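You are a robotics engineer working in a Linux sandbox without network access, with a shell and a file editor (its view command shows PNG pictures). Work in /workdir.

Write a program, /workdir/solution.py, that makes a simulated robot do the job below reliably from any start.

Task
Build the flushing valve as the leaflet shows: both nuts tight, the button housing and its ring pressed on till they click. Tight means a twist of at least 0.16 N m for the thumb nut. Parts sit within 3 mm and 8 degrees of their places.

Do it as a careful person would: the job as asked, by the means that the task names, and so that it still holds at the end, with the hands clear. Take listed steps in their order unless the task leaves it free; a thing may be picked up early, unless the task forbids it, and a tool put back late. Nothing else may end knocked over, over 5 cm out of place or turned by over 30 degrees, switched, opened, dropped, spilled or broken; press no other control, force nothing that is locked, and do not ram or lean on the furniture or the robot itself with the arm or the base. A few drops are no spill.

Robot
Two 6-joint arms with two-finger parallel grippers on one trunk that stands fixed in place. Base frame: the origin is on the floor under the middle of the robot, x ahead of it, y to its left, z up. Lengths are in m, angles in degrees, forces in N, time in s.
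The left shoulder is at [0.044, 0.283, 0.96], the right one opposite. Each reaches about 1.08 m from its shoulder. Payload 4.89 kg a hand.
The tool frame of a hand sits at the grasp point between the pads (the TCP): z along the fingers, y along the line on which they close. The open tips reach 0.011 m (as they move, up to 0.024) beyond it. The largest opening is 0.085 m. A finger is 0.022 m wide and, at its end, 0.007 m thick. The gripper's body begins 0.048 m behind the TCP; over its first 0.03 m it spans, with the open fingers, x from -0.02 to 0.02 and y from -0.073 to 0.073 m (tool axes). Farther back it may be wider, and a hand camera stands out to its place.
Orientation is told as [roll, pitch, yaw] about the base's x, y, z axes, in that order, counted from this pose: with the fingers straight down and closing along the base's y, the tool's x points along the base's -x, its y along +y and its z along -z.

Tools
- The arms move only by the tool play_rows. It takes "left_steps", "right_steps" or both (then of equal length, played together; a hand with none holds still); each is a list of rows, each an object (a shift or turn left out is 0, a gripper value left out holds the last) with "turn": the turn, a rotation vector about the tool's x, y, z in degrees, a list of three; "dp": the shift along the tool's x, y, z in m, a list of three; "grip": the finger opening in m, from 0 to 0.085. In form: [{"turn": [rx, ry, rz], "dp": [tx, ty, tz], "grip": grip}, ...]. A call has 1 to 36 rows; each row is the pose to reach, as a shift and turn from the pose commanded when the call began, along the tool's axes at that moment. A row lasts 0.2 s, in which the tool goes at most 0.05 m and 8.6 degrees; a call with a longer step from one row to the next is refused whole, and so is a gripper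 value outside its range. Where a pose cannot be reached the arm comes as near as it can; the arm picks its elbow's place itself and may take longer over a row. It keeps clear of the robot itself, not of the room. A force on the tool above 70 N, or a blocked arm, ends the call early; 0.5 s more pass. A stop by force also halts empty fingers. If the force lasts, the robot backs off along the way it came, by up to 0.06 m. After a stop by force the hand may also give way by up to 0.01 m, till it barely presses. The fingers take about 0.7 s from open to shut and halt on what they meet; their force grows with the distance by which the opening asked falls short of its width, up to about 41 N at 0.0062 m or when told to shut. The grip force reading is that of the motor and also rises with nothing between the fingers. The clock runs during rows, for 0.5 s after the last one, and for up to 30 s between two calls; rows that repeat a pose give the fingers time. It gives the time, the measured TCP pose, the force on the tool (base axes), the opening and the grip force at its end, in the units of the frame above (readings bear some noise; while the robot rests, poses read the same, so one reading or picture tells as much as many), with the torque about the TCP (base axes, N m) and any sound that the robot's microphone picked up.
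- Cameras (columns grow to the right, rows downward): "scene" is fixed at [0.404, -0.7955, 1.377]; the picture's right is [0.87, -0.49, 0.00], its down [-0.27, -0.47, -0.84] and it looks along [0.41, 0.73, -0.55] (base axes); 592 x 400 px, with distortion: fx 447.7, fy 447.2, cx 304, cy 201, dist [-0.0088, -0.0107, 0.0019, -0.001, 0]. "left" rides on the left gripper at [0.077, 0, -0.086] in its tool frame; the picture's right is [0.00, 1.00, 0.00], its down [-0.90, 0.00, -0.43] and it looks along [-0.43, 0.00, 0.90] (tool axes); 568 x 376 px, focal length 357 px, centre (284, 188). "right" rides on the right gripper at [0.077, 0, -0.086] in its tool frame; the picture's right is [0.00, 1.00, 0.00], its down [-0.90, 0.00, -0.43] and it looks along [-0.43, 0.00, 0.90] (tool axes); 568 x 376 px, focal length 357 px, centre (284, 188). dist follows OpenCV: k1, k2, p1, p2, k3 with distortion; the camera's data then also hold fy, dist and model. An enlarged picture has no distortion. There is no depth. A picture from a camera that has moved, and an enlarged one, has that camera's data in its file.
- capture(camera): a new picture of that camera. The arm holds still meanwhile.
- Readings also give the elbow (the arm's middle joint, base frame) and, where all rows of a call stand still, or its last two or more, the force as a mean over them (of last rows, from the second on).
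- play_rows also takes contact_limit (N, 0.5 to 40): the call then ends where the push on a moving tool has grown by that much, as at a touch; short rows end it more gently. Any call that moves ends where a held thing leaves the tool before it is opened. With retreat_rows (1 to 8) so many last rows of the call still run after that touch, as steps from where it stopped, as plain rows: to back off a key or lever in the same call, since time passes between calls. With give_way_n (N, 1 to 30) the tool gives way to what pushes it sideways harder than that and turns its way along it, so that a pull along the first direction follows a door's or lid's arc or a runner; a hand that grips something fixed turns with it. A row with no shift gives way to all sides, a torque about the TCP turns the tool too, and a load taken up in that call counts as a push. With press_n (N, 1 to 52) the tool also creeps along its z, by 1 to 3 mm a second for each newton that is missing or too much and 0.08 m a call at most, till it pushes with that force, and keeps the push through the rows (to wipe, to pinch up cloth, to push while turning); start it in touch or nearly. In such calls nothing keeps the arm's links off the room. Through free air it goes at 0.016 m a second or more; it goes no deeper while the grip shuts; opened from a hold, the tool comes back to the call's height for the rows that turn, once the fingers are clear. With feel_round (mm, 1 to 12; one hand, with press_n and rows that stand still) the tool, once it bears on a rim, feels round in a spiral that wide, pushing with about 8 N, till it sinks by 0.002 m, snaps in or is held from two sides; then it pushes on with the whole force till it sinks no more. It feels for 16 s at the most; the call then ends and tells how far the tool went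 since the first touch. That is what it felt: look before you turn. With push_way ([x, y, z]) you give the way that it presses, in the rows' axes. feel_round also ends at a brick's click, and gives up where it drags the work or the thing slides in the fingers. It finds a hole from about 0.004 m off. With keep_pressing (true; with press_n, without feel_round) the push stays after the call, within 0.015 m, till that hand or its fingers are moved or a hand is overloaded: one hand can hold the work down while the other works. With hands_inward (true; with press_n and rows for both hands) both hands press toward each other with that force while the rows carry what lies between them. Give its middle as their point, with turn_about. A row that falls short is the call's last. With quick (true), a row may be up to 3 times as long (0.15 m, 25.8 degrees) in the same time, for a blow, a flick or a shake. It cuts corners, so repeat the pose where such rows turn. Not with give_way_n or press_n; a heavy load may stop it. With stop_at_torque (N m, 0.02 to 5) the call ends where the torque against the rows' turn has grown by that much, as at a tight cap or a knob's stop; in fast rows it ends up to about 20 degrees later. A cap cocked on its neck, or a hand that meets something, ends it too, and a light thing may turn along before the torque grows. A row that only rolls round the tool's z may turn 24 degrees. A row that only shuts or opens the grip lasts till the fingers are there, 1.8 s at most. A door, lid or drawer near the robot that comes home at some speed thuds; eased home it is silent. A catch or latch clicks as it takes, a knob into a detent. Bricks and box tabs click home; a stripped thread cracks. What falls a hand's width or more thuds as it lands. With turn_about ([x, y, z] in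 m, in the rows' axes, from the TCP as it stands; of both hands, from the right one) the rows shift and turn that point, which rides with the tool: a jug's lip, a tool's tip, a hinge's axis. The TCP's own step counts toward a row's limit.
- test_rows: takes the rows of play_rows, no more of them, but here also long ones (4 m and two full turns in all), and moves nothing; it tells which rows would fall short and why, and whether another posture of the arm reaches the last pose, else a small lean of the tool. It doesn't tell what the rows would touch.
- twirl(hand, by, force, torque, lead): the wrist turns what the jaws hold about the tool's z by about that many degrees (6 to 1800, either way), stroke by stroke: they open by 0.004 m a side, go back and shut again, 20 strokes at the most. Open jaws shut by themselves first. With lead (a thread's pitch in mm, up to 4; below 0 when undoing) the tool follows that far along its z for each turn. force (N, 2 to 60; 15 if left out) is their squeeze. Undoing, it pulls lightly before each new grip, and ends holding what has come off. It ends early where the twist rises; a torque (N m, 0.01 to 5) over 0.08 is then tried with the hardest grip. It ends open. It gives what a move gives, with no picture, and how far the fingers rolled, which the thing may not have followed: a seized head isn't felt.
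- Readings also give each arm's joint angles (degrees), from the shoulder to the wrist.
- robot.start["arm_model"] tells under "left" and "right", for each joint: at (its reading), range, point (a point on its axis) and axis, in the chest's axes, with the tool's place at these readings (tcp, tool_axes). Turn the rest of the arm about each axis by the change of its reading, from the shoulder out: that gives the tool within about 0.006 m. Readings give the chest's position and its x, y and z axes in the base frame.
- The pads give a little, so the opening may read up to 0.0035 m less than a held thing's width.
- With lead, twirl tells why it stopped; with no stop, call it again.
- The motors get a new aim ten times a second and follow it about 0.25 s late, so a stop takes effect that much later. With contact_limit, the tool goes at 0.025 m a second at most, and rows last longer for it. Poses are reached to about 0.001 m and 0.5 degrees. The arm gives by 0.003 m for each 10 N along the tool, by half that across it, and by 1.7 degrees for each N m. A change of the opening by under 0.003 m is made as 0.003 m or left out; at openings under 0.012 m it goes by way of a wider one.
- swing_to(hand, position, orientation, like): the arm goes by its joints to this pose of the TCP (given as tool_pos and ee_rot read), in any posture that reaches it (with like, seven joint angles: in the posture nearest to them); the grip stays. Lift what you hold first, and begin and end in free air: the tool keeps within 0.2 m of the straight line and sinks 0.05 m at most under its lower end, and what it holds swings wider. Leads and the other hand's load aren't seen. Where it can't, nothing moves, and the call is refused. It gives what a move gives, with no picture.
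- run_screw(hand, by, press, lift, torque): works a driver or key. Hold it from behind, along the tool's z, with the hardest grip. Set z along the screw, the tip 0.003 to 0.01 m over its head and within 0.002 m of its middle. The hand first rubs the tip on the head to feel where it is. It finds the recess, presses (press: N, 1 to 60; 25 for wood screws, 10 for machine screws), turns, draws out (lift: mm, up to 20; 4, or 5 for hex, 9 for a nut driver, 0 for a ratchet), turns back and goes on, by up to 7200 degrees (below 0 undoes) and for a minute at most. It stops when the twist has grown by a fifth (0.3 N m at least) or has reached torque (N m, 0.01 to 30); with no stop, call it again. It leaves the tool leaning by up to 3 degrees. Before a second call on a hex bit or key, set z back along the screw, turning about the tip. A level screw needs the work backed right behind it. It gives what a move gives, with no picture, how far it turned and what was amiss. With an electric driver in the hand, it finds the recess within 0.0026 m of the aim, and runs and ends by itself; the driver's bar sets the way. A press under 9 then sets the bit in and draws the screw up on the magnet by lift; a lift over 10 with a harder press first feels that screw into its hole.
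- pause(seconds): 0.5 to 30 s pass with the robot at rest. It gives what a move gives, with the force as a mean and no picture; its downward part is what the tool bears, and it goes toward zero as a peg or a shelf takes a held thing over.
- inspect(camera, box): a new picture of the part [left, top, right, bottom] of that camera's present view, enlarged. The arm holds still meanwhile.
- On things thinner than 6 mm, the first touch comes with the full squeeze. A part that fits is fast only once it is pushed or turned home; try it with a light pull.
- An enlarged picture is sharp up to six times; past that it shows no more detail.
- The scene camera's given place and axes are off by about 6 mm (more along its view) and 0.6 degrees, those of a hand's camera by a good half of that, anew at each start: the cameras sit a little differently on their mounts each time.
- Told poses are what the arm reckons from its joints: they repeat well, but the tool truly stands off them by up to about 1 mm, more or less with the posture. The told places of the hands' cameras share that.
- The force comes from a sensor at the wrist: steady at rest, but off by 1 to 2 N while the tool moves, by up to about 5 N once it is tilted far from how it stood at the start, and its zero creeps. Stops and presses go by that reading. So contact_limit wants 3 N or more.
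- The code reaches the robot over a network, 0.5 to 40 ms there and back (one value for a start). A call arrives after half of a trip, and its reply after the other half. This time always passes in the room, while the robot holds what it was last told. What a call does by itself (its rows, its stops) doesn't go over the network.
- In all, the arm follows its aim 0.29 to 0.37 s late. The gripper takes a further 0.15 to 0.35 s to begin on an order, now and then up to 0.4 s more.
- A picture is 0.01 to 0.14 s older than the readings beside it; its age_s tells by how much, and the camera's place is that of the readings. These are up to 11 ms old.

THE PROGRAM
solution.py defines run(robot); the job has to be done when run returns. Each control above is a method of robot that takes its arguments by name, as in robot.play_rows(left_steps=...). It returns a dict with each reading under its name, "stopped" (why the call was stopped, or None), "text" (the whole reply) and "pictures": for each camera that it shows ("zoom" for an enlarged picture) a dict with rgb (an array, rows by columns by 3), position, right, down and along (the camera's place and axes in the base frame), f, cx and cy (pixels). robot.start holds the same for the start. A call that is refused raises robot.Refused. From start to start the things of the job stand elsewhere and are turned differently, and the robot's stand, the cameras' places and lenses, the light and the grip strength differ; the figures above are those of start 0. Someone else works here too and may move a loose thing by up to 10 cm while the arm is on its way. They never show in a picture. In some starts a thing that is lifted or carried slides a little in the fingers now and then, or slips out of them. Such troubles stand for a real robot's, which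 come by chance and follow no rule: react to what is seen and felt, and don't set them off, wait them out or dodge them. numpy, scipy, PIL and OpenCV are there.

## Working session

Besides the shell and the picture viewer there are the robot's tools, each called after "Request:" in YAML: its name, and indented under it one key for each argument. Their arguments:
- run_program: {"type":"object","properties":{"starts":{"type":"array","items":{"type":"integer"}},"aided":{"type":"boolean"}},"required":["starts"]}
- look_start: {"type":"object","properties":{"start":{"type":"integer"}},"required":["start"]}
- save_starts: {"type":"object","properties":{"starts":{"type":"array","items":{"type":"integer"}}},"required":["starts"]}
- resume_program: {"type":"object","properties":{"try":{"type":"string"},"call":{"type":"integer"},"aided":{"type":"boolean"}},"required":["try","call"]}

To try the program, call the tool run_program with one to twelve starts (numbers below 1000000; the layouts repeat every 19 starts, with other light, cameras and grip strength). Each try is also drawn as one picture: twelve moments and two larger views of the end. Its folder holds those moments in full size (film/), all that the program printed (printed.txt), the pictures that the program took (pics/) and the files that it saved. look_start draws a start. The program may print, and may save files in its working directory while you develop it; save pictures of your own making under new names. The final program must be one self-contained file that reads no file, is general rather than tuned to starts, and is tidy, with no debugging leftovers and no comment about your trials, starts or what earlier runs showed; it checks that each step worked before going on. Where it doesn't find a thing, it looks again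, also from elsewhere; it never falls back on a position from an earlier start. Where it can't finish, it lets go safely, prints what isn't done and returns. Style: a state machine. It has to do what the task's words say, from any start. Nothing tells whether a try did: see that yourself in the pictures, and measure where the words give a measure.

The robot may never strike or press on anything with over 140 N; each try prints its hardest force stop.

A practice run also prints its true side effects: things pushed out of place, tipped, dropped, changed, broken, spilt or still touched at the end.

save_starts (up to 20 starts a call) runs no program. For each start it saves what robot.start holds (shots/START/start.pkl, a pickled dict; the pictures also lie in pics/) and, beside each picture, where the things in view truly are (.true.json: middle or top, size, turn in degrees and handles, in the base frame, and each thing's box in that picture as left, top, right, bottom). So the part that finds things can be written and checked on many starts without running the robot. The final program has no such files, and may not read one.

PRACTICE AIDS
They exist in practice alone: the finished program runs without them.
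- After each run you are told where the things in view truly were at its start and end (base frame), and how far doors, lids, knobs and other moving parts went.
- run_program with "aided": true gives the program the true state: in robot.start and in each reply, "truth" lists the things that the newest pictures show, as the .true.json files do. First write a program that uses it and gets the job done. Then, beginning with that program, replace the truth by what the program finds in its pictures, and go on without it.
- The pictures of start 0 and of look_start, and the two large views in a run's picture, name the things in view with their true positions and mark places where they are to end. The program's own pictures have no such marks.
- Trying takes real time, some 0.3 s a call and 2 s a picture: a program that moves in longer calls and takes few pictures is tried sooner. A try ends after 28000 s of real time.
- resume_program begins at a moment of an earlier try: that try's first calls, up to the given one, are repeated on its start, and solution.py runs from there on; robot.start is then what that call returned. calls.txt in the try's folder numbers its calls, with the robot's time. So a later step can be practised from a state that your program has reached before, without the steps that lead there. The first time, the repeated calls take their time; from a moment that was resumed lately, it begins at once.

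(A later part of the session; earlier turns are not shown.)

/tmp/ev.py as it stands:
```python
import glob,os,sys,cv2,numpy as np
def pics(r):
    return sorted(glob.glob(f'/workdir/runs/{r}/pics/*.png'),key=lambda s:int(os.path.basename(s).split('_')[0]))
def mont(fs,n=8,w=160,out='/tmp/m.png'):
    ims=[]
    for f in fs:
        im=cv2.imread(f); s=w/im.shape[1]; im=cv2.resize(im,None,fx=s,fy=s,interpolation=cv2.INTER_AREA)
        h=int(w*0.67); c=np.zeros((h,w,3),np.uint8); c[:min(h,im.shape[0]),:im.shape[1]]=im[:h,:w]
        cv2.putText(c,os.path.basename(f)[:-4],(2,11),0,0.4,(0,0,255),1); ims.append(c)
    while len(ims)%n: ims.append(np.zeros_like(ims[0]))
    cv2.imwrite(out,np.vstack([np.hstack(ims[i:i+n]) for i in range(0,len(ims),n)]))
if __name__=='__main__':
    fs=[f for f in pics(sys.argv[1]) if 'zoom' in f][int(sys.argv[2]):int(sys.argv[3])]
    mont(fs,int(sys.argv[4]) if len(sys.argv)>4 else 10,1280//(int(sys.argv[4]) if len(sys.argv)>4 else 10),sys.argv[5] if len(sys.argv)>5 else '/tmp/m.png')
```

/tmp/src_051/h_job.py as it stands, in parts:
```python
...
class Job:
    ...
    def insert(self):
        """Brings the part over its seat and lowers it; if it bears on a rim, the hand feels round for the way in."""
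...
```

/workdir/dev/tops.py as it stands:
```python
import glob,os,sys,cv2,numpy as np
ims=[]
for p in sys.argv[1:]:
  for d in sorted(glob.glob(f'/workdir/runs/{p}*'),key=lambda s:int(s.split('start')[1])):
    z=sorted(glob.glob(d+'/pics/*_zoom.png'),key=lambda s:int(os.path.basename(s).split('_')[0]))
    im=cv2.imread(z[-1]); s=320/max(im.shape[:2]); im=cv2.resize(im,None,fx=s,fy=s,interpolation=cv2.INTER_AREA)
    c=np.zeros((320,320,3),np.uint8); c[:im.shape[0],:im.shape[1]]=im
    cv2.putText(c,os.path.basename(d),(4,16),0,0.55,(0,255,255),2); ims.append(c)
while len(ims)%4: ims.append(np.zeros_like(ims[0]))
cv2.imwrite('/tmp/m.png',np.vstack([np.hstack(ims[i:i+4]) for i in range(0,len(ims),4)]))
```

Request:
run_program:
  starts: [111,112,113,114,115,116,117,118,119,120,121,122]

```text
start 111: the program ran to its end; ended at 1065 s after 545 calls; force stops 0; side effects: none; picture: runs/052_start111/film.png
truly, at the start (base frame, m): flushing valve base middle [0.907, -0.134, 0.819], turned 169.0 degrees; valve seal middle [0.851, -0.003, 0.747], turned -148.0 degrees; overflow pipe middle [0.869, 0.122, 0.796], turned 153.0 degrees; large float middle [0.7, 0.074, 0.757], turned 59.0 degrees; small float middle [0.757, -0.14, 0.75], turned 40.0 degrees; valve bridge middle [0.983, -0.432, 0.745], turned -1.0 degrees; large button middle [0.71, -0.345, 0.752], turned -123.0 degrees; small button middle [0.794, 0.065, 0.752], turned 77.0 degrees; thumb nut middle [0.729, -0.065, 0.748], turned -159.0 degrees; thumb nut middle [0.673, -0.152, 0.748], turned 79.0 degrees; button housing middle [0.858, -0.317, 0.758], turned 163.0 degrees; button ring middle [0.803, -0.51, 0.747], turned 26.0 degrees
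truly, at the end (base frame, m): flushing valve base middle [0.845, -0.174, 0.819], turned -169.0 degrees; valve seal middle [0.846, -0.173, 0.777], turned -108.0 degrees; overflow pipe middle [0.845, -0.173, 0.841], turned 133.0 degrees; large float middle [0.845, -0.173, 0.813], turned 40.0 degrees; small float middle [0.845, -0.173, 0.84], turned 6.0 degrees; valve bridge middle [0.846, -0.173, 0.88], turned 11.0 degrees; large button middle [0.838, -0.175, 0.923], turned 11.0 degrees; small button middle [0.858, -0.171, 0.923], turned 11.0 degrees; thumb nut middle [0.889, -0.165, 0.893], turned 139.0 degrees; thumb nut middle [0.801, -0.182, 0.893], turned 20.0 degrees; button housing middle [0.846, -0.173, 0.903], turned 174.0 degrees; button ring middle [0.846, -0.173, 0.919], turned 20.0 degrees

start 112: the program ran to its end; ended at 2609 s after 1889 calls; force stops 0; side effects: none; picture: runs/052_start112/film.png
truly, at the start (base frame, m): flushing valve base middle [0.938, -0.162, 0.819], turned 121.0 degrees; valve seal middle [0.728, 0.026, 0.747], turned -58.0 degrees; overflow pipe middle [0.868, 0.017, 0.796], turned -52.0 degrees; large float middle [0.733, 0.238, 0.757], turned 3.0 degrees; small float middle [0.86, 0.162, 0.75], turned 81.0 degrees; valve bridge middle [0.861, -0.34, 0.745], turned 40.0 degrees; large button middle [0.677, -0.251, 0.752], turned -165.0 degrees; small button middle [0.715, -0.345, 0.752], turned -87.0 degrees; thumb nut middle [0.94, 0.033, 0.748], turned 133.0 degrees; thumb nut middle [0.778, -0.173, 0.748], turned 35.0 degrees; button housing middle [0.71, -0.145, 0.758], turned -113.0 degrees; button ring middle [0.695, -0.44, 0.747], turned 37.0 degrees
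truly, at the end (base frame, m): flushing valve base middle [0.754, -0.03, 0.819], turned 137.0 degrees; valve seal middle [0.754, -0.03, 0.777], turned -44.0 degrees; overflow pipe middle [0.904, 0.058, 0.765], turned -40.0 degrees; large float middle [0.887, 0.037, 0.766], turned -38.0 degrees; small float middle [0.825, 0.095, 0.75], turned -172.0 degrees; valve bridge middle [0.861, -0.34, 0.745], turned 40.0 degrees; large button middle [0.677, -0.251, 0.752], turned -165.0 degrees; small button middle [0.715, -0.345, 0.752], turned -87.0 degrees; thumb nut middle [0.855, -0.114, 0.748], turned 133.0 degrees; thumb nut middle [0.75, -0.19, 0.748], turned 34.0 degrees; button housing middle [0.66, -0.145, 0.758], turned -114.0 degrees; button ring middle [0.695, -0.44, 0.747], turned 37.0 degrees
set_down: the left arm was stopped: stopped in row 5 (left hand): the held thing left the tool; the commanded pose is now the measured one
pick: the housing is not where it was
insert: the small float caught on its way in
aim: the pipe is not seen clearly
set_down: the small float met something over the table
aim: the pipe is not seen clearly
aim: the pipe is not seen clearly
aim: the pipe is not seen clearly
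aim: the pipe is not seen clearly
aim: the pipe is not seen clearly
aim: the pipe is not seen clearly
aim: the pipe is not seen clearly
aim: the pipe is not seen clearly
aim: the pipe is not seen clearly
aim: the pipe is not seen clearly
aim: the pipe is not seen clearly
aim: the pipe is not seen clearly
aim: the pipe is not seen clearly
aim: the pipe is not seen clearly
aim: the pipe is not seen clearly
aim: the pipe is not seen clearly
aim: the pipe is not seen clearly
Not done: small float, bridge, nut, nut, housing, small button, large button, ring

start 113: the program ran to its end; ended at 1055 s after 546 calls; force stops 0; side effects: none; picture: runs/052_start113/film.png
truly, at the start (base frame, m): flushing valve base middle [0.914, -0.045, 0.819], turned 9.0 degrees; valve seal middle [0.684, 0.057, 0.747], turned 136.0 degrees; overflow pipe middle [0.766, 0.078, 0.796], turned 91.0 degrees; large float middle [0.906, 0.13, 0.757], turned -67.0 degrees; small float middle [0.771, -0.002, 0.75], turned -55.0 degrees; valve bridge middle [0.916, -0.338, 0.745], turned 89.0 degrees; large button middle [0.813, -0.329, 0.752], turned 128.0 degrees; small button middle [0.709, -0.112, 0.752], turned 42.0 degrees; thumb nut middle [0.877, -0.435, 0.748], turned -170.0 degrees; thumb nut middle [0.821, -0.242, 0.748], turned 166.0 degrees; button housing middle [0.69, -0.26, 0.758], turned 69.0 degrees; button ring middle [0.675, -0.439, 0.747], turned -41.0 degrees
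truly, at the end (base frame, m): flushing valve base middle [0.832, -0.129, 0.819], turned 25.0 degrees; valve seal middle [0.832, -0.129, 0.777], turned 101.0 degrees; overflow pipe middle [0.831, -0.129, 0.84], turned 71.0 degrees; large float middle [0.831, -0.129, 0.813], turned -90.0 degrees; small float middle [0.832, -0.129, 0.84], turned -61.0 degrees; valve bridge middle [0.831, -0.128, 0.88], turned -155.0 degrees; large button middle [0.823, -0.132, 0.923], turned 26.0 degrees; small button middle [0.842, -0.124, 0.923], turned 26.0 degrees; thumb nut middle [0.791, -0.148, 0.893], turned 171.0 degrees; thumb nut middle [0.872, -0.109, 0.893], turned 164.0 degrees; button housing middle [0.831, -0.128, 0.903], turned 80.0 degrees; button ring middle [0.831, -0.128, 0.919], turned -45.0 degrees

start 114: the program ran to its end; ended at 1172 s after 645 calls; force stops 0; side effects: none; picture: runs/052_start114/film.png
truly, at the start (base frame, m): flushing valve base middle [0.895, 0.195, 0.819], turned -33.0 degrees; valve seal middle [0.688, 0.178, 0.747], turned 80.0 degrees; overflow pipe middle [0.689, 0.082, 0.796], turned -177.0 degrees; large float middle [0.85, 0.042, 0.757], turned -159.0 degrees; small float middle [0.685, -0.115, 0.75], turned -19.0 degrees; valve bridge middle [0.815, -0.15, 0.745], turned -40.0 degrees; large button middle [0.701, -0.204, 0.752], turned -161.0 degrees; small button middle [0.724, -0.351, 0.752], turned 109.0 degrees; thumb nut middle [0.884, -0.039, 0.748], turned -146.0 degrees; thumb nut middle [0.648, -0.18, 0.748], turned -72.0 degrees; button housing middle [0.826, -0.31, 0.758], turned 152.0 degrees; button ring middle [0.81, -0.427, 0.747], turned -167.0 degrees
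truly, at the end (base frame, m): flushing valve base middle [0.745, 0.031, 0.819], turned 21.0 degrees; valve seal middle [0.745, 0.031, 0.777], turned 54.0 degrees; overflow pipe middle [0.744, 0.031, 0.841], turned 157.0 degrees; large float middle [0.744, 0.031, 0.813], turned 176.0 degrees; small float middle [0.745, 0.03, 0.84], turned 3.0 degrees; valve bridge middle [0.745, 0.03, 0.88], turned 21.0 degrees; large button middle [0.737, 0.027, 0.923], turned 21.0 degrees; small button middle [0.757, 0.035, 0.923], turned 21.0 degrees; thumb nut middle [0.786, 0.047, 0.893], turned 164.0 degrees; thumb nut middle [0.703, 0.014, 0.893], turned -117.0 degrees; button housing middle [0.745, 0.03, 0.903], turned 173.0 degrees; button ring middle [0.745, 0.03, 0.919], turned -70.0 degrees
set_down: the left arm was stopped: stopped in row 6 (left hand): the held thing left the tool; the commanded pose is now the measured one

start 115: the program ran to its end; ended at 979 s after 517 calls; force stops 0; side effects: none; picture: runs/052_start115/film.png
truly, at the start (base frame, m): flushing valve base middle [0.811, -0.158, 0.819], turned 103.0 degrees; valve seal middle [0.913, 0.127, 0.747], turned -48.0 degrees; overflow pipe middle [0.649, 0.034, 0.796], turned 62.0 degrees; large float middle [0.779, 0.091, 0.757], turned -138.0 degrees; small float middle [0.898, -0.025, 0.75], turned 41.0 degrees; valve bridge middle [0.908, -0.344, 0.745], turned 143.0 degrees; large button middle [0.929, -0.126, 0.752], turned 41.0 degrees; small button middle [0.643, -0.448, 0.752], turned -37.0 degrees; thumb nut middle [0.803, -0.303, 0.748], turned 67.0 degrees; thumb nut middle [0.76, -0.024, 0.748], turned -74.0 degrees; button housing middle [0.66, -0.556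, 0.758], turned -88.0 degrees; button ring middle [0.723, -0.406, 0.747], turned 168.0 degrees
truly, at the end (base frame, m): flushing valve base middle [0.811, -0.159, 0.819], turned 103.0 degrees; valve seal middle [0.811, -0.159, 0.777], turned -98.0 degrees; overflow pipe middle [0.811, -0.159, 0.841], turned 15.0 degrees; large float middle [0.811, -0.158, 0.813], turned 164.0 degrees; small float middle [0.811, -0.159, 0.84], turned -6.0 degrees; valve bridge middle [0.81, -0.16, 0.88], turned 103.0 degrees; large button middle [0.809, -0.151, 0.923], turned -77.0 degrees; small button middle [0.812, -0.171, 0.923], turned -77.0 degrees; thumb nut middle [0.801, -0.115, 0.893], turned 159.0 degrees; thumb nut middle [0.821, -0.202, 0.893], turned -33.0 degrees; button housing middle [0.81, -0.16, 0.903], turned -90.0 degrees; button ring middle [0.81, -0.16, 0.919], turned -119.0 degrees

start 116: the program ran to its end; ended at 1147 s after 616 calls; force stops 0; side effects: none; picture: runs/052_start116/film.png
truly, at the start (base frame, m): flushing valve base middle [0.946, -0.035, 0.819], turned 95.0 degrees; valve seal middle [0.677, -0.052, 0.747], turned 172.0 degrees; overflow pipe middle [0.692, 0.05, 0.796], turned -40.0 degrees; large float middle [0.904, 0.127, 0.757], turned 49.0 degrees; small float middle [0.756, 0.292, 0.75], turned -40.0 degrees; valve bridge middle [0.776, -0.208, 0.745], turned -53.0 degrees; large button middle [0.808, -0.01, 0.752], turned 148.0 degrees; small button middle [0.775, -0.464, 0.752], turned -157.0 degrees; thumb nut middle [0.748, -0.378, 0.748], turned 88.0 degrees; thumb nut middle [0.681, -0.208, 0.748], turned 44.0 degrees; button housing middle [0.666, -0.347, 0.758], turned 47.0 degrees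; button ring middle [0.868, -0.398, 0.747], turned 57.0 degrees
truly, at the end (base frame, m): flushing valve base middle [0.832, -0.166, 0.819], turned 66.0 degrees; valve seal middle [0.832, -0.166, 0.777], turned 157.0 degrees; overflow pipe middle [0.831, -0.166, 0.84], turned -64.0 degrees; large float middle [0.831, -0.166, 0.813], turned 38.0 degrees; small float middle [0.831, -0.166, 0.84], turned -63.0 degrees; valve bridge middle [0.832, -0.166, 0.88], turned 67.0 degrees; large button middle [0.835, -0.158, 0.923], turned -114.0 degrees; small button middle [0.826, -0.177, 0.923], turned -114.0 degrees; thumb nut middle [0.85, -0.125, 0.893], turned 118.0 degrees; thumb nut middle [0.814, -0.208, 0.893], turned 51.0 degrees; button housing middle [0.832, -0.166, 0.903], turned 68.0 degrees; button ring middle [0.832, -0.166, 0.919], turned 123.0 degrees
pick: the seal is not where it was

start 117: the program ran to its end; ended at 1280 s after 677 calls; force stops 0; side effects: none; picture: runs/052_start117/film.png
truly, at the start (base frame, m): flushing valve base middle [0.822, -0.119, 0.819], turned 113.0 degrees; valve seal middle [0.858, 0.015, 0.747], turned -92.0 degrees; overflow pipe middle [0.95, 0.048, 0.796], turned 100.0 degrees; large float middle [0.855, 0.132, 0.757], turned -138.0 degrees; small float middle [0.692, 0.138, 0.75], turned 162.0 degrees; valve bridge middle [0.972, -0.211, 0.745], turned 81.0 degrees; large button middle [0.685, -0.161, 0.752], turned 10.0 degrees; small button middle [0.977, -0.4, 0.752], turned -128.0 degrees; thumb nut middle [0.787, -0.362, 0.748], turned 140.0 degrees; thumb nut middle [0.653, -0.391, 0.748], turned 6.0 degrees; button housing middle [0.966, -0.087, 0.758], turned -113.0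 degrees; button ring middle [0.878, -0.391, 0.747], turned -113.0 degrees
truly, at the end (base frame, m): flushing valve base middle [0.755, -0.02, 0.819], turned 113.0 degrees; valve seal middle [0.755, -0.019, 0.777], turned -117.0 degrees; overflow pipe middle [0.755, -0.019, 0.84], turned 63.0 degrees; large float middle [0.755, -0.019, 0.813], turned -161.0 degrees; small float middle [0.755, -0.019, 0.84], turned 140.0 degrees; valve bridge middle [0.755, -0.019, 0.88], turned -67.0 degrees; large button middle [0.752, -0.012, 0.923], turned -71.0 degrees; small button middle [0.76, -0.031, 0.923], turned -71.0 degrees; thumb nut middle [0.737, 0.022, 0.893], turned 18.0 degrees; thumb nut middle [0.772, -0.061, 0.893], turned 83.0 degrees; button housing middle [0.755, -0.019, 0.903], turned -151.0 degrees; button ring middle [0.755, -0.019, 0.919], turned -120.0 degrees
pick: the seal is not where it was

start 118: the program ran to its end; ended at 1102 s after 594 calls; force stops 0; side effects: none; picture: runs/052_start118/film.png
truly, at the start (base frame, m): flushing valve base middle [0.944, -0.124, 0.819], turned 152.0 degrees; valve seal middle [0.884, 0.117, 0.747], turned 175.0 degrees; overflow pipe middle [0.735, -0.193, 0.796], turned -109.0 degrees; large float middle [0.728, 0.181, 0.757], turned -172.0 degrees; small float middle [0.767, 0.049, 0.75], turned -45.0 degrees; valve bridge middle [0.912, -0.444, 0.745], turned 169.0 degrees; large button middle [0.905, -0.325, 0.752], turned -119.0 degrees; small button middle [0.96, -0.345, 0.752], turned -11.0 degrees; thumb nut middle [0.671, -0.09, 0.748], turned 152.0 degrees; thumb nut middle [0.742, -0.127, 0.748], turned -104.0 degrees; button housing middle [0.672, -0.372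, 0.758], turned 119.0 degrees; button ring middle [0.819, -0.53, 0.747], turned 6.0 degrees
truly, at the end (base frame, m): flushing valve base middle [0.755, -0.031, 0.819], turned 145.0 degrees; valve seal middle [0.755, -0.031, 0.777], turned -149.0 degrees; overflow pipe middle [0.755, -0.031, 0.841], turned -114.0 degrees; large float middle [0.755, -0.031, 0.813], turned -178.0 degrees; small float middle [0.755, -0.031, 0.84], turned -64.0 degrees; valve bridge middle [0.756, -0.03, 0.88], turned 145.0 degrees; large button middle [0.749, -0.026, 0.923], turned -34.0 degrees; small button middle [0.765, -0.037, 0.923], turned -34.0 degrees; thumb nut middle [0.718, -0.005, 0.893], turned -174.0 degrees; thumb nut middle [0.792, -0.056, 0.893], turned -42.0 degrees; button housing middle [0.756, -0.03, 0.903], turned 144.0 degrees; button ring middle [0.756, -0.03, 0.919], turned 75.0 degrees
pick: the nut is not where it was

start 119: the program ran to its end; ended at 964 s after 486 calls; force stops 0; side effects: none; picture: runs/052_start119/film.png
truly, at the start (base frame, m): flushing valve base middle [0.905, -0.267, 0.819], turned -99.0 degrees; valve seal middle [0.637, -0.034, 0.747], turned 122.0 degrees; overflow pipe middle [0.729, 0.113, 0.796], turned -155.0 degrees; large float middle [0.922, -0.053, 0.757], turned 0.0 degrees; small float middle [0.681, 0.193, 0.75], turned 172.0 degrees; valve bridge middle [0.755, -0.059, 0.745], turned 84.0 degrees; large button middle [0.711, -0.164, 0.752], turned 96.0 degrees; small button middle [0.669, -0.347, 0.752], turned -71.0 degrees; thumb nut middle [0.825, -0.034, 0.748], turned -144.0 degrees; thumb nut middle [0.737, -0.214, 0.748], turned 97.0 degrees; button housing middle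 [0.688, -0.469, 0.758], turned -178.0 degrees; button ring middle [0.894, -0.413, 0.747], turned -66.0 degrees
truly, at the end (base frame, m): flushing valve base middle [0.872, -0.279, 0.819], turned -121.0 degrees; valve seal middle [0.872, -0.279, 0.777], turned 110.0 degrees; overflow pipe middle [0.872, -0.279, 0.841], turned 173.0 degrees; large float middle [0.872, -0.278, 0.813], turned -2.0 degrees; small float middle [0.872, -0.279, 0.84], turned 156.0 degrees; valve bridge middle [0.873, -0.279, 0.88], turned 59.0 degrees; large button middle [0.869, -0.286, 0.923], turned 59.0 degrees; small button middle [0.88, -0.268, 0.923], turned 57.0 degrees; thumb nut middle [0.895, -0.241, 0.893], turned -155.0 degrees; thumb nut middle [0.849, -0.318, 0.893], turned 131.0 degrees; button housing middle [0.873, -0.279, 0.903], turned -149.0 degrees; button ring middle [0.873, -0.279, 0.919], turned -157.0 degrees

start 120: the program ran to its end; ended at 1258 s after 690 calls; force stops 0; side effects: none; picture: runs/052_start120/film.png
truly, at the start (base frame, m): flushing valve base middle [0.83, -0.088, 0.819], turned 6.0 degrees; valve seal middle [0.697, 0.353, 0.747], turned -159.0 degrees; overflow pipe middle [0.689, -0.013, 0.796], turned -118.0 degrees; large float middle [0.754, 0.192, 0.757], turned -133.0 degrees; small float middle [0.72, 0.078, 0.75], turned -116.0 degrees; valve bridge middle [0.937, -0.335, 0.745], turned -38.0 degrees; large button middle [0.98, 0.042, 0.752], turned 136.0 degrees; small button middle [0.698, -0.114, 0.752], turned -83.0 degrees; thumb nut middle [0.841, 0.139, 0.748], turned -74.0 degrees; thumb nut middle [0.862, -0.227, 0.748], turned 119.0 degrees; button housing middle [0.766, -0.38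, 0.758], turned -113.0 degrees; button ring middle [0.699, -0.217, 0.747], turned 90.0 degrees
truly, at the end (base frame, m): flushing valve base middle [0.752, -0.021, 0.819], turned -12.0 degrees; valve seal middle [0.752, -0.021, 0.777], turned -132.0 degrees; overflow pipe middle [0.752, -0.021, 0.841], turned -132.0 degrees; large float middle [0.753, -0.021, 0.813], turned -133.0 degrees; small float middle [0.753, -0.02, 0.84], turned -113.0 degrees; valve bridge middle [0.752, -0.021, 0.88], turned -13.0 degrees; large button middle [0.744, -0.019, 0.923], turned -12.0 degrees; small button middle [0.764, -0.024, 0.923], turned -12.0 degrees; thumb nut middle [0.796, -0.031, 0.893], turned -122.0 degrees; thumb nut middle [0.708, -0.011, 0.893], turned 58.0 degrees; button housing middle [0.752, -0.021, 0.903], turned -80.0 degrees; button ring middle [0.752, -0.021, 0.919], turned 153.0 degrees
pick: the small button is not where it was

start 121: the program ran to its end; ended at 1192 s after 653 calls; force stops 0; side effects: none; picture: runs/052_start121/film.png
truly, at the start (base frame, m): flushing valve base middle [0.902, -0.069, 0.819], turned -33.0 degrees; valve seal middle [0.706, 0.366, 0.747], turned -127.0 degrees; overflow pipe middle [0.925, 0.1, 0.796], turned -167.0 degrees; large float middle [0.74, 0.172, 0.757], turned -68.0 degrees; small float middle [0.74, 0.028, 0.75], turned 84.0 degrees; valve bridge middle [0.872, -0.234, 0.745], turned -83.0 degrees; large button middle [0.824, 0.191, 0.752], turned -134.0 degrees; small button middle [0.689, -0.183, 0.752], turned -127.0 degrees; thumb nut middle [0.791, 0.095, 0.748], turned -16.0 degrees; thumb nut middle [0.781, -0.111, 0.748], turned -70.0 degrees; button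 housing middle [0.769, -0.173, 0.758], turned 80.0 degrees; button ring middle [0.748, -0.34, 0.747], turned 7.0 degrees
truly, at the end (base frame, m): flushing valve base middle [0.753, -0.032, 0.819], turned -27.0 degrees; valve seal middle [0.753, -0.032, 0.777], turned -113.0 degrees; overflow pipe middle [0.753, -0.032, 0.84], turned -179.0 degrees; large float middle [0.753, -0.032, 0.813], turned -78.0 degrees; small float middle [0.753, -0.033, 0.84], turned 73.0 degrees; valve bridge middle [0.753, -0.032, 0.88], turned -27.0 degrees; large button middle [0.745, -0.029, 0.923], turned -27.0 degrees; small button middle [0.763, -0.037, 0.923], turned -28.0 degrees; thumb nut middle [0.793, -0.053, 0.893], turned -80.0 degrees; thumb nut middle [0.713, -0.012, 0.893], turned -13.0 degrees; button housing middle [0.753, -0.032, 0.903], turned 82.0 degrees; button ring middle [0.753, -0.032, 0.919], turned 43.0 degrees
pick: the bridge is not where it was

start 122: the program ran to its end; ended at 1288 s after 716 calls; force stops 0; side effects: none; picture: runs/052_start122/film.png
truly, at the start (base frame, m): flushing valve base middle [0.887, 0.035, 0.819], turned 98.0 degrees; valve seal middle [0.707, 0.129, 0.747], turned -40.0 degrees; overflow pipe middle [0.966, 0.299, 0.796], turned 64.0 degrees; large float middle [0.856, 0.163, 0.757], turned -125.0 degrees; small float middle [0.741, 0.471, 0.75], turned 96.0 degrees; valve bridge middle [0.959, -0.16, 0.745], turned 36.0 degrees; large button middle [0.841, -0.122, 0.752], turned -148.0 degrees; small button middle [0.736, -0.028, 0.752], turned 30.0 degrees; thumb nut middle [0.716, -0.081, 0.748], turned 173.0 degrees; thumb nut middle [0.743, -0.204, 0.748], turned 102.0 degrees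; button housing middle [0.834, -0.277, 0.758], turned 115.0 degrees; button ring middle [0.713, -0.324, 0.747], turned 104.0 degrees
truly, at the end (base frame, m): flushing valve base middle [0.746, 0.018, 0.819], turned 122.0 degrees; valve seal middle [0.746, 0.018, 0.777], turned -59.0 degrees; overflow pipe middle [0.746, 0.018, 0.84], turned 36.0 degrees; large float middle [0.747, 0.018, 0.813], turned -138.0 degrees; small float middle [0.745, 0.018, 0.84], turned 52.0 degrees; valve bridge middle [0.747, 0.018, 0.88], turned -58.0 degrees; large button middle [0.743, 0.024, 0.923], turned -59.0 degrees; small button middle [0.753, 0.007, 0.923], turned -59.0 degrees; thumb nut middle [0.77, -0.02, 0.893], turned -154.0 degrees; thumb nut middle [0.722, 0.056, 0.893], turned 172.0 degrees; button housing middle [0.747, 0.018, 0.903], turned 101.0 degrees; button ring middle [0.747, 0.018, 0.919], turned 121.0 degrees
pick: the seal is not where it was
```

```bash
cd /workdir && python3 dev/tops.py 052; cp /tmp/m.png /tmp/tops.png; python3 /tmp/ev.py 051_start109 0 1 12 /tmp/x.png;  python3 /tmp/ev.py 052_start112 40 136 12 /tmp/m112.png
```

```text
(no output)
```

View /tmp/m112.png

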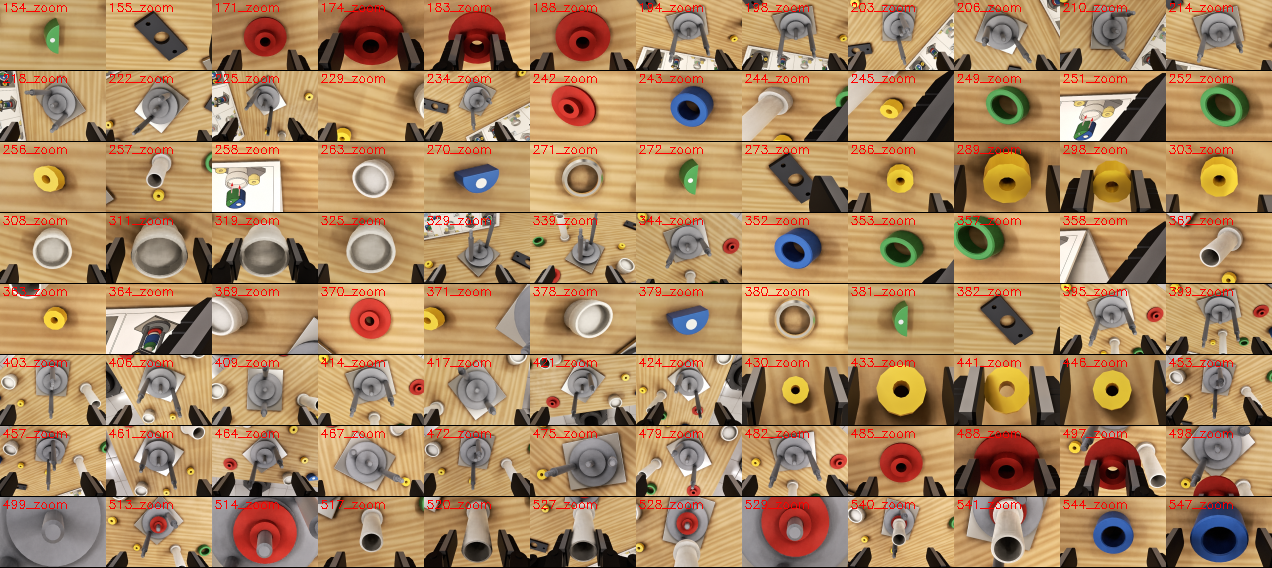

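View /tmp/tops.png

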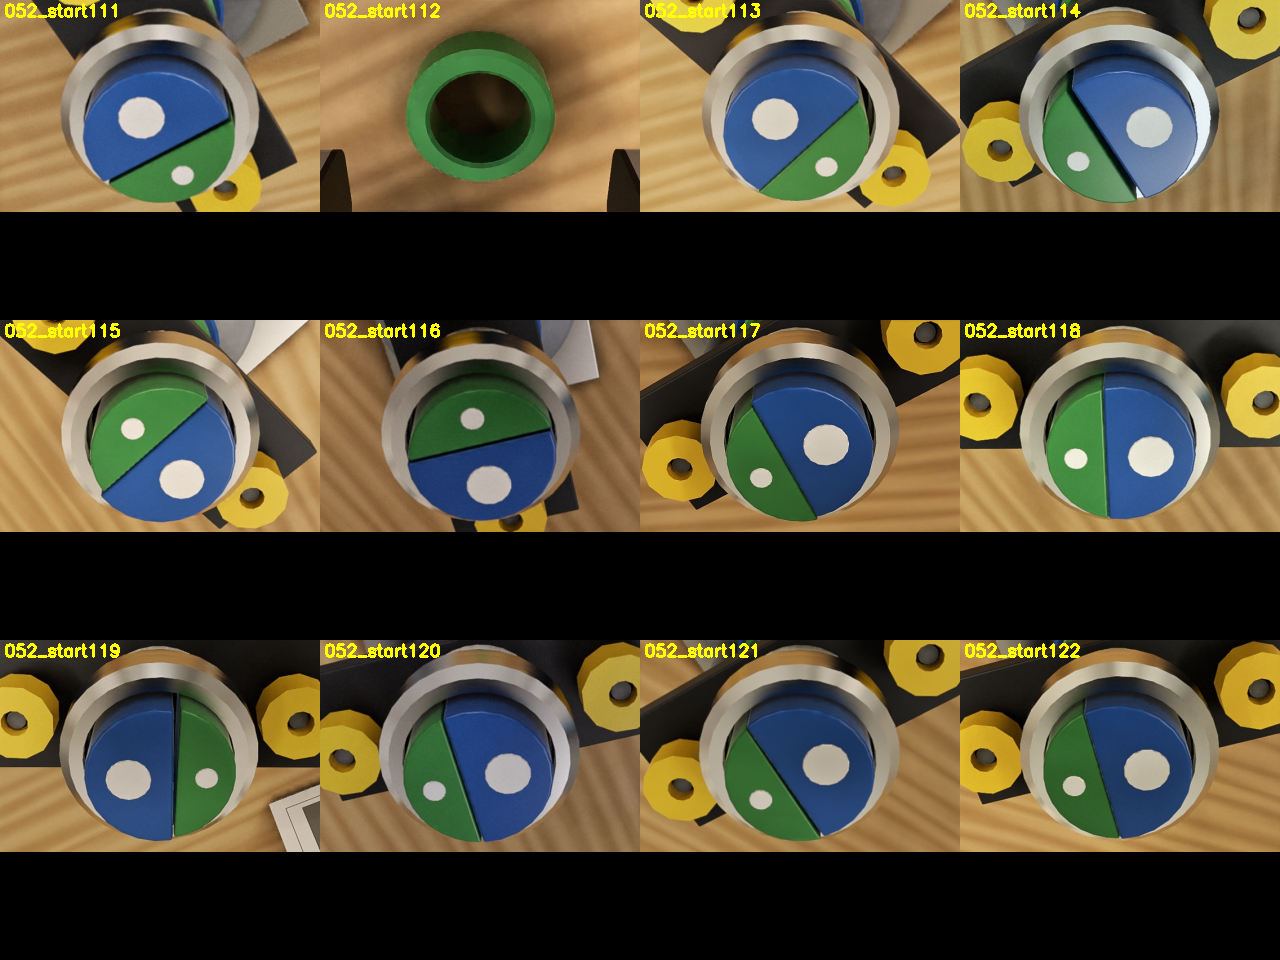

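```bash
cd /workdir && python3 /tmp/ev.py 052_start112 136 160 6 /tmp/m112.png; python3 - <<'P'
import sys; sys.path.insert(0,'/tmp')
from ev import *
r='052_start112'
calls=[l.split() for l in open(f'/workdir/runs/{r}/calls.txt')]
shots=[int(c[0]) for c in calls if c[-1] in('inspect','capture')]
fs=[f for f in pics(r) if not os.path.basename(f).startswith('000')]
print([(s,os.path.basename(f)[:3]) for s,f in zip(shots,fs) if 540<int(os.path.basename(f).split('_')[0])<640])
P
```

```text
[(491, '541'), (494, '544'), (497, '547'), (503, '554'), (504, '555'), (505, '556'), (517, '568'), (518, '569'), (521, '572'), (524, '575'), (532, '584'), (533, '585'), (534, '586'), (546, '598'), (547, '599'), (550, '602'), (551, '603'), (554, '606'), (555, '607'), (556, '608'), (559, '612'), (561, '614'), (565, '618'), (567, '620'), (572, '625'), (578, '631'), (579, '632'), (580, '633')]
```

View /tmp/m112.png

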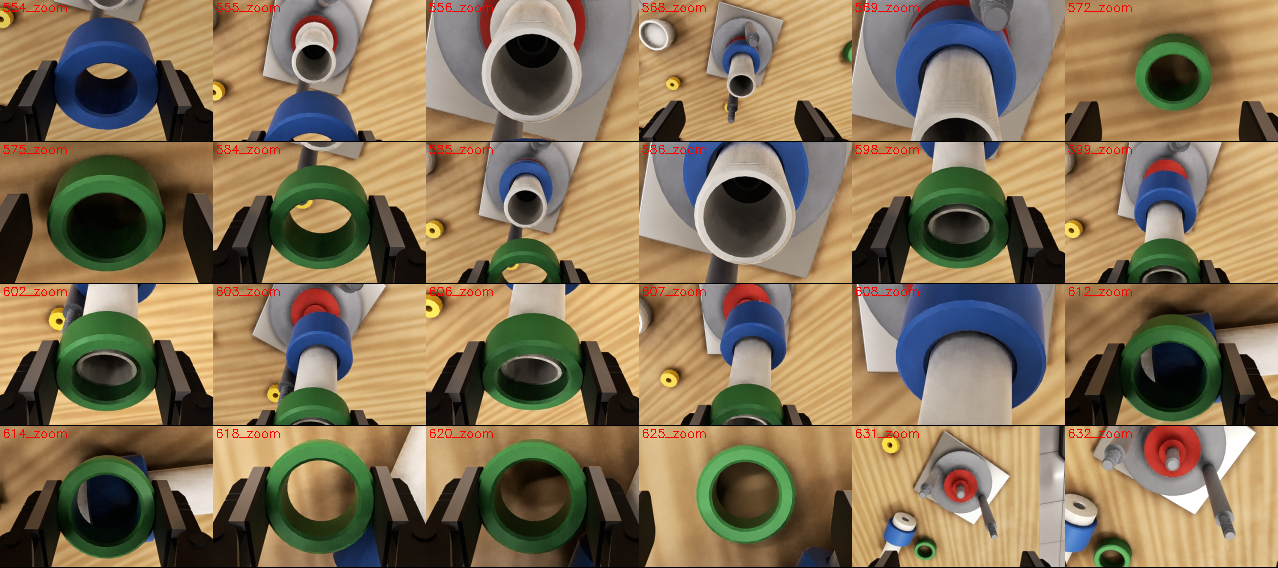

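```bash
cd /workdir && cat dev/hooks.py dev/resume.py; sed -n 1,84p src/g_plan.py; grep -n '"small float"\|"large float"\|"pipe"' src/b_shapes.py src/f_survey.py
```

```text
import pickle as _pk, time as _time
_LOG=[]; _SHOTS=[]; _JOB=[None]
def say(*a):
    t=_JOB[0].link.readings.get('t',0) if _JOB[0] else 0
    _LOG.append(f'[{t:6.1f} #{_N[0]}] '+' '.join(str(x) for x in a)); open('log.txt','a').write(_LOG[-1]+'\n')
_N=[0]; STOP_AT_SURVEY=True
_call=Link.call
def _logged_call(self,control,**kw):
    _N[0]+=1
    r=_call(self,control,**kw)
    if control not in('capture','inspect'):
        side=kw.get('hand') or ('left' if 'left_steps' in kw else 'right' if 'right_steps' in kw else None)
        extra={k:v for k,v in kw.items() if 'steps' not in k and k not in('seconds',)}
        snd=[f'{k}={v}' for k,v in r.items() if 'sound' in k or 'heard' in k]
        if r.get('stopped') or snd or control=='twirl' or 'press_n' in kw:
            say('   ',control,extra,'stopped=',str(r.get('stopped')).split('): ')[-1][:70],snd,'F',r.get(f'{side}_contact_force'),'T',r.get(f'{side}_ft_torque'),'z',r.get(f'{side}_tool_pos'),r.get(f'{side}_ee_rot') if control=='twirl' else '','gap',r.get(f'{side}_finger_gap'))
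    return r
Link.call=_logged_call
_match=match
_QUIET=[]
def _name(shape): return next((k for k,v in {**SHAPES,**RODS}.items() if v.solids is shape.solids),'?')
def match(s,shape,guesses,window,spread,others=(),**kw):
    f=_match(s,shape,guesses,window,spread,others,**kw)
    d=(f.pose[:3,3]-guesses[0][:3,3])/MM; r=turn_vector(f.pose[:3,:3]@guesses[0][:3,:3].T)
    if _QUIET:
        if f.support<=_QUIET[0]: return f
        if _QUIET[0]>=0: _SHOTS.pop()
        _QUIET[0]=f.support
    n=len(_SHOTS)
    (say if not _QUIET else lambda m: _QUIET.__setitem__(slice(1,None),[m]))(f'    fit{n} {_name(shape)} sup {f.support:.2f} c {f.certainty:.2f} d {np.round(d,1)} r {np.round(r,1)} at {np.round(f.pose[:3,3]/MM,1)}')
    _SHOTS.append(dict(rgb=s.rgb,f=s.f,cx=s.centre[0]+.5,cy=s.centre[1]+.5,camera=s.camera,kind=_name(shape),pose=f.pose,guess=guesses[0],support=f.support,
        others=[(_name(o.shape),o.pose) for o in list(others)+s.blockers[1:]],tool=s.blockers[0].pose if s.blockers else None,gap=getattr(s,'gap',None),tag=f'{_name(shape)} {f.support:.2f}/{f.certainty:.2f}',
        window=window,spread=spread,guesses=guesses,kw=kw))
    return f
_mk=Arm._shot
def _mk2(self,picture,held):
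    s=_mk(self,picture,held); s.gap=self.gap; return s
Arm._shot=_mk2
_solve=solve_mount
def solve_mount(views,mount,target):
    m,f,miss=_solve(views,mount,target); d=inverse(CAMERA_MOUNT)@m
    say('    mount',len(views),np.round(d[:3,3]/MM,2),np.round(turn_vector(d[:3,:3]),2),'base',np.round(f[:3,3]/MM,1),np.round(f[:3,2],4),'miss',round(miss.max()/MM,2))
    return m,f,miss
def _wrap(name):
    def w(self):
        h=self.hold
        say(name.upper(),(f'{h.part.kind} {h.arm.side}' if h and name not in('plan','survey') else ''))
        try:
            t0=_time.process_time(); r=getattr(super(Dev,self),name)()
            if name=='plan': say('    ->',r.name,self.hold and (self.hold.part.kind,self.hold.arm.side,round(angle_between(self.hold.in_hand[:3,2],-EZ))),None if self.set_down_at is None else np.round(self.set_down_at[:2,3],3),f'{_time.process_time()-t0:.1f}s'); _keep(self,r)
            if name=='check': say('    seated off',np.round((inverse(self.bench.base.pose@STEPS[len(self.bench.fitted)-1].seat)@h.part.pose)[:3,3]/MM,2))
            if name=='survey': say('    found',[(p.kind,np.round(p.place/MM),round(tilt(p.pose))) for p in self.bench.loose if p.kind in self.fallen or tilt(p.pose)>0.1])
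            return r
        except Setback as e:
            say('  SETBACK',e)
            if name=='survey' and STOP_AT_SURVEY: self.spend(40)
            raise
    return w
def _quiet(fn,*a):
    _QUIET[:]=[-1]
    try: return fn(*a)
    finally:
        if len(_QUIET)>1: say(_QUIET[1])
        _QUIET.clear()
class Dev(Job):
    def measure_in_hand(self):
        h=self.hold; a=h.in_hand; _quiet(super().measure_in_hand); b=h.in_hand
        say('    in hand change',np.round((b-a)[:3,3]/MM,2),np.round(turn_vector(b[:3,:3]@a[:3,:3].T),1),'bias',np.round(h.misjudged/MM,1))
    def check_grip(self):
        a=self.hold.arm; say(f'    grip {a.gap/MM:.1f} of {self.hold.grip.width} force',a._read('grasp_force')); return super().check_grip()
    def over_seat(self):
        o=super().over_seat(); say(f'    over seat {o/MM:.2f}  F',self.hold.arm.force); return o
for _s in State: setattr(Dev,_s.name.lower(),_wrap(_s.name.lower()))
def _keep(job,state):
    robot=job.link.robot; job.link.robot=None; rd=job.link.readings; job.link.readings={k:v for k,v in rd.items() if k!='pictures'}
    st={k:v for k,v in robot.start.items() if k!='truth'}
    try: _KEPT[_N[0]]=_dill((job,state,st))
    finally: job.link.robot=robot; job.link.readings=rd
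_KEPT={}
def _dill(x):
    import io
    class P(_pk.Pickler):
        def persistent_id(s,o):
            if isinstance(o,type) and globals().get(o.__name__) is o and o.__module__==Job.__module__: return ('c',o.__name__)
            if isinstance(o,State): return ('s',o.name)
            if isinstance(o,Shape): return next((('h',k) for k,v in SHAPES.items() if v is o),None)
            if isinstance(o,np.ndarray) and o.dtype==np.uint8 and o.ndim==3: return ('z',o.shape)
    b=io.BytesIO(); P(b).dump(x); return b.getvalue()
def _undill(b):
    import io
    class U(_pk.Unpickler):
        def persistent_load(s,i): return {'c':lambda n:globals()[n],'s':lambda n:State[n],'h':lambda n:SHAPES[n],'z':lambda n:np.zeros(n,np.uint8)}[i[0]](i[1])
    return U(io.BytesIO(b)).load()
def run(robot):
    _JOB[0]=job=Dev(robot)
    try: job.run()
    finally: _pk.dump(_SHOTS,open('shots.pkl','wb')); _pk.dump(_KEPT,open('kept.pkl','wb'))

def restore(robot,run,call):
    job,state,st=_undill(_pk.load(open(f'/workdir/runs/{run}/kept.pkl','rb'))[call])
    job.link.robot=robot; _JOB[0]=job; _N[0]=call
    for a in job.arms: a.wide=st['pictures'][a.side]
    robot.start={**st,**{k:v for k,v in robot.start.items() if k!='pictures'}}
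    return job,state
def snap(arm,pts,tag,border=0.01):
    s=arm.zoom(pts,border); _SHOTS.append(dict(rgb=s.rgb,f=s.f,cx=s.centre[0]+.5,cy=s.centre[1]+.5,camera=s.camera,tool=arm.tool,gap=arm.gap,tag=tag)); return s
def run(robot):
    job,state=restore(robot,*FROM)
    try: body(job,state) if 'body' in globals() else job.run(state)
    finally: _pk.dump(_SHOTS,open('shots.pkl','wb')); _pk.dump(_KEPT,open('kept.pkl','wb'))

# ---------------------------------------------------------------- the leaflet's steps, and ways to hold the parts

ANY_YAW = tuple(range(0, 360, 15))


@dataclass(eq=False)
class Grip:
    """The hand's yaws against the part and, in mm: the width between the pads, the height of the finger tips
    over the part's foot, the pads' middle along the part's x, how much wider the fingers come down,
    by how much a soft part is squeezed at most, and how much farther the hand reaches along its fingers.
    All this is told in the given frame on the part, once the closing fingers have made their change to its pose."""
    yaws: tuple
    width: float
    tips: float
    x: float = 0
    spare: float = 18
    gives: float = 0
    deeper: float = 0
    frame: np.ndarray = field(default_factory=pose)
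    change: np.ndarray = field(default_factory=pose)

    @property
    def opening(self):
        return (self.width + self.spare) * MM

    def in_hand(self, yaw, lean):
        """The part's pose in the tool's frame. The hand leans about the line on which it closes,
        by over 90 degrees if it comes from the part's foot; the pads then grip with their leading corner."""
        axes, sine = tool_axes(yaw) @ turn(EY, lean), np.sin(np.radians(lean))
        corner = -7.7 * np.sin(np.radians(2 * lean))
        over_tips = corner * sine + 11 * abs(sine) * (1 if abs(lean) <= 90 else -1)
        on_finger = np.array([corner * MM, 0, finger_tip(self.width * MM) - self.deeper * MM])
        return inverse(self.frame @ pose(np.array([self.x, 0, self.tips + over_tips]) * MM - axes @ on_finger, axes))


# A part is fitted with its first grip; the others only serve to move it on the table.
GRIPS = {
    "seal": [Grip(ANY_YAW, 26, 5.5, gives=8)],
    "pipe": [Grip(ANY_YAW, 30, 83)],
    "large float": [Grip(ANY_YAW, 54, 18)],
    "small float": [Grip(ANY_YAW, 46, 4)],
    "bridge": [Grip((0, 180), 48, 1.5), Grip((90, 270), 46.7, 1.5, 34.6, 8), Grip((90, 270), 46.7, 1.5, -34.6, 8)],
    "nut": [Grip(ANY_YAW, 24.5, 8.5)],
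    "housing": [Grip(ANY_YAW, 49, 12)],
    "small button": [Grip((90, 270), 15.4, 12, 12.2), Grip((0, 180), 39, 6, 6)],
    "large button": [Grip((0, 180), 39.8, 12, -7), Grip((90, 270), 23.4, 6, -8.2)],
    "ring": [Grip(ANY_YAW, 56, 1.5)],
}
# For parts that have fallen over: the width, the stretch (z) along which it can be gripped, and the x of that.
PINCHES = {"seal": (56, 0, 3, 0), "pipe": (30, 60, 75, 0), "large float": (54, 10, 24, 0), "small float": (46, 5, 15, 0),
           "nut": (24.5, 6, 14, 0), "housing": (49, 22, 32, 0), "ring": (56, 2, 10, 0),
           "small button": (38.5, 4, 20, 5), "large button": (39.8, 4, 20, 0)}
# The seal can't stand on its edge; it falls upright by itself when it is let go at this tilt.
SELF_RIGHTING = {"seal": 72}


def by_the_ends(kind, length, under):
    """The grip across both ends of a part that lies with this x (mm) at the bottom."""
    up = np.sign(MIDDLES[kind][0] - under * MM)
    return Grip((0, 180), length, 2, frame=pose(np.array([under, 0, length / 2]) * MM, np.transpose([up * EY, EZ, up * EX])))


END_GRIPS = {kind: by_the_ends(kind, length, under) for kind, length, under in (
    ("large float", 34, 17), ("small float", 20, 13), ("nut", 17, 11), ("housing", 36, 15), ("ring", 15, 18),
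    ("small button", 24.4, 4.5), ("large button", 24.4, 3.5))}


def is_button(kind):
    return kind.endswith("button")


def is_on_its_face(kind, where):
    """Whether a button lies on its flat face; it then has to be rolled onto its back before it can be stood up."""
    return is_button(kind) and 60 < tilt(where) < 120 and tilt(where @ END_GRIPS[kind].frame) < 150


def pinch(kind, lean):
    width, low, high, x = PINCHES[kind]
    return Grip((0, 180) if kind in PERIODS else ANY_YAW, width, low if abs(lean) <= 90 else high, x,
                gives=GRIPS[kind][0].gives, deeper=5)


@dataclass(frozen=True)
src/b_shapes.py:152:    "pipe": Shape().circles((21.1, 0), (21.1, 11.5), (15.1, 111.5), (12.1, 113), (8, 0))
src/b_shapes.py:154:    "large float": float_shape(27, 34),
src/b_shapes.py:155:    "small float": float_shape(23, 20),
src/f_survey.py:8:COLOURS = {"base": Colour.PLAIN, "seal": Colour.RED, "pipe": Colour.PLAIN, "large float": Colour.BLUE,
src/f_survey.py:9:           "small float": Colour.GREEN, "bridge": Colour.PLAIN, "nut": Colour.YELLOW, "housing": Colour.PLAIN,
src/f_survey.py:15:TIPPED = {"seal": (180,), "pipe": (93,), "large float": (90,), "small float": (90,), "bridge": (),
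```

```bash
cd /workdir && cat src/e_arm.py | sed -n '1,60p;112,260p'
```

```text
# ---------------------------------------------------------------- the arms

class Setback(Exception):
    """A step did not work; the state machine looks again and tries anew."""


class Link:
    """The robot, its newest readings, and whether a click has been heard."""

    def __init__(self, robot):
        self.robot, self.readings, self.clicked = robot, dict(robot.start), False

    def call(self, control, **arguments):
        try:
            reply = getattr(self.robot, control)(**arguments)
        except self.robot.Refused as refusal:
            raise Setback(f"{control} was refused: {refusal}") from refusal
        self.readings.update(reply)
        self.clicked |= any(sound in str(reply.get("heard")) for sound in ("snap", "click"))
        return reply


@dataclass
class Posture:
    """What an arm has to do to reach a tool pose."""
    stretch: float
    heading: float
    roll: float
    bones: list


class Arm:
    UPPER_ARM, FOREARM, WRIST_OFFSET, WRIST, HAND = 0.425, 0.392, 0.134, 0.100, 0.242
    MAX_STRETCH, MAX_ROLL = 0.808, 168
    ROW_SHIFT, ROW_TURN, ROWS = 0.042, 7.5, 20

    def __init__(self, link, side):
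        self.link, self.side = link, side
        self.sign = 1 if side == "left" else -1
        self.shoulder = np.add(link.readings["chest position"], link.readings["arm_model"][side]["point"][0])
        self.wide = link.readings["pictures"][side]
        self.mount = CAMERA_MOUNT
        self.table_z = TABLE_Z
        self.calibrated_from = np.inf
        self.rest = pose(self.shoulder + [0.38, 0.08 * self.sign, 0.12], DOWN)

    def _read(self, name):
        return np.array(self.link.readings[f"{self.side}_{name}"], float)

    @property
    def tool(self):
        return pose(self._read("tool_pos"), Rotation.from_euler("xyz", self._read("ee_rot"), degrees=True).as_matrix() @ DOWN)

    @property
    def gap(self):
        return float(self._read("finger_gap"))

    @property
    def force(self):
                   *(segment_distance(tall, a, b) - 0.06 for a, b in bones))

    def line(self, start, end, shift=ROW_SHIFT, twist=ROW_TURN):
        """Poses along the straight way from start to end; the wrist rolls the way round that it can."""
        (yaw, lean), (end_yaw, end_lean) = yaw_and_lean(start[:3, :3]), yaw_and_lean(end[:3, :3])
        before, after = self.posture(start), self.posture(end)
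        about = after.heading - before.heading + after.roll - before.roll
        spin = about + wrapped(end_yaw - yaw - about)
        way = end[:3, 3] - start[:3, 3]
        count = int(max(norm(way) / shift, (abs(spin) + norm(end_lean - lean)) / twist)) + 1
        return [pose(start[:3, 3] + way * share, tool_axes(yaw + spin * share, lean + (end_lean - lean) * share))
                for share in np.arange(1, count + 1) / count]

    def play(self, rows, **options):
        return self.link.call("play_rows", **{f"{self.side}_steps": rows}, **options)

    def move(self, *goals, shift=ROW_SHIFT, gap=None, **options):
        """Goes straight from goal to goal; tells whether it got to the last without being stopped."""
        steps = [step for start, end in zip((self.tool, *goals), goals) for step in self.line(start, end, shift)]
        for first in range(0, len(steps), self.ROWS):
            back = inverse(self.tool)
            rows = [{"dp": (back @ step)[:3, 3].tolist(), "turn": turn_vector((back @ step)[:3, :3]).tolist()}
                    for step in steps[first:first + self.ROWS]]
            if gap is not None:
                rows = [dict(row, grip=float(gap)) for row in rows]
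            if self.play(rows, **options)["stopped"]:
                return False
        return True

    def go(self, *goals, **options):
        """A move that nothing should stop."""
        if not self.move(*goals, **options):
            raise Setback(f"the {self.side} arm was stopped: {self.link.readings['stopped']}")
        if norm((self.tool - goals[-1])[:3, 3]) > 0.01:
            raise Setback(f"the {self.side} arm fell short")

    def pause(self, seconds=0.5):
        self.link.call("pause", seconds=seconds)

    def settle_at(self, goal, tolerance=0.25 * MM):
        """Goes to a goal close by and takes out what the arm falls short."""
        for _ in range(3):
            arrived = self.move(goal, shift=0.02)
            if not arrived or norm((self.tool - goal)[:3, 3]) < tolerance:
                break
        return arrived

    def grip(self, gap):
        self.play([{"grip": float(np.clip(gap, 0, OPEN))}])

    def push(self, force, **options):
        """Pushes along the fingers, and eases off again."""
        self.play([{}] * 12, press_n=force, **options)
        self.play([{}] * 12, press_n=3)

    def _shot(self, picture, held):
        tool = self.tool
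        blockers = [Body(finger_shape(self.gap), tool)] + list(held)
        return Shot(picture, tool @ self.mount, blockers)

    def capture(self):
        return self._shot(self.link.call("capture", camera=self.side)["pictures"][self.side], ())

    def zoom(self, points, border, held=()):
        """An enlarged picture of the part of the view that shows the points and a border (m) round them."""
        wide = self.wide
        size = np.array(wide["rgb"].shape[1::-1])
        own = apply(inverse(self.tool @ self.mount), points)
        depth = np.maximum(own[:, 2:], 0.02)
        pixels = wide["f"] * own[:, :2] / depth + [wide["cx"], wide["cy"]]
        low = np.clip((pixels - wide["f"] * border / depth).min(0), 0, size)
        high = np.clip((pixels + wide["f"] * border / depth).max(0), 0, size)
        half = size / 2 * np.clip(((high - low) / size).max(), 0.17, 1)
        middle = np.clip((low + high) / 2, half, size - half)
        box = [int(round(edge)) for edge in (*(middle - half), *(middle + half))]
        return self._shot(self.link.call("inspect", camera=self.side, box=box)["pictures"]["zoom"], held)
```

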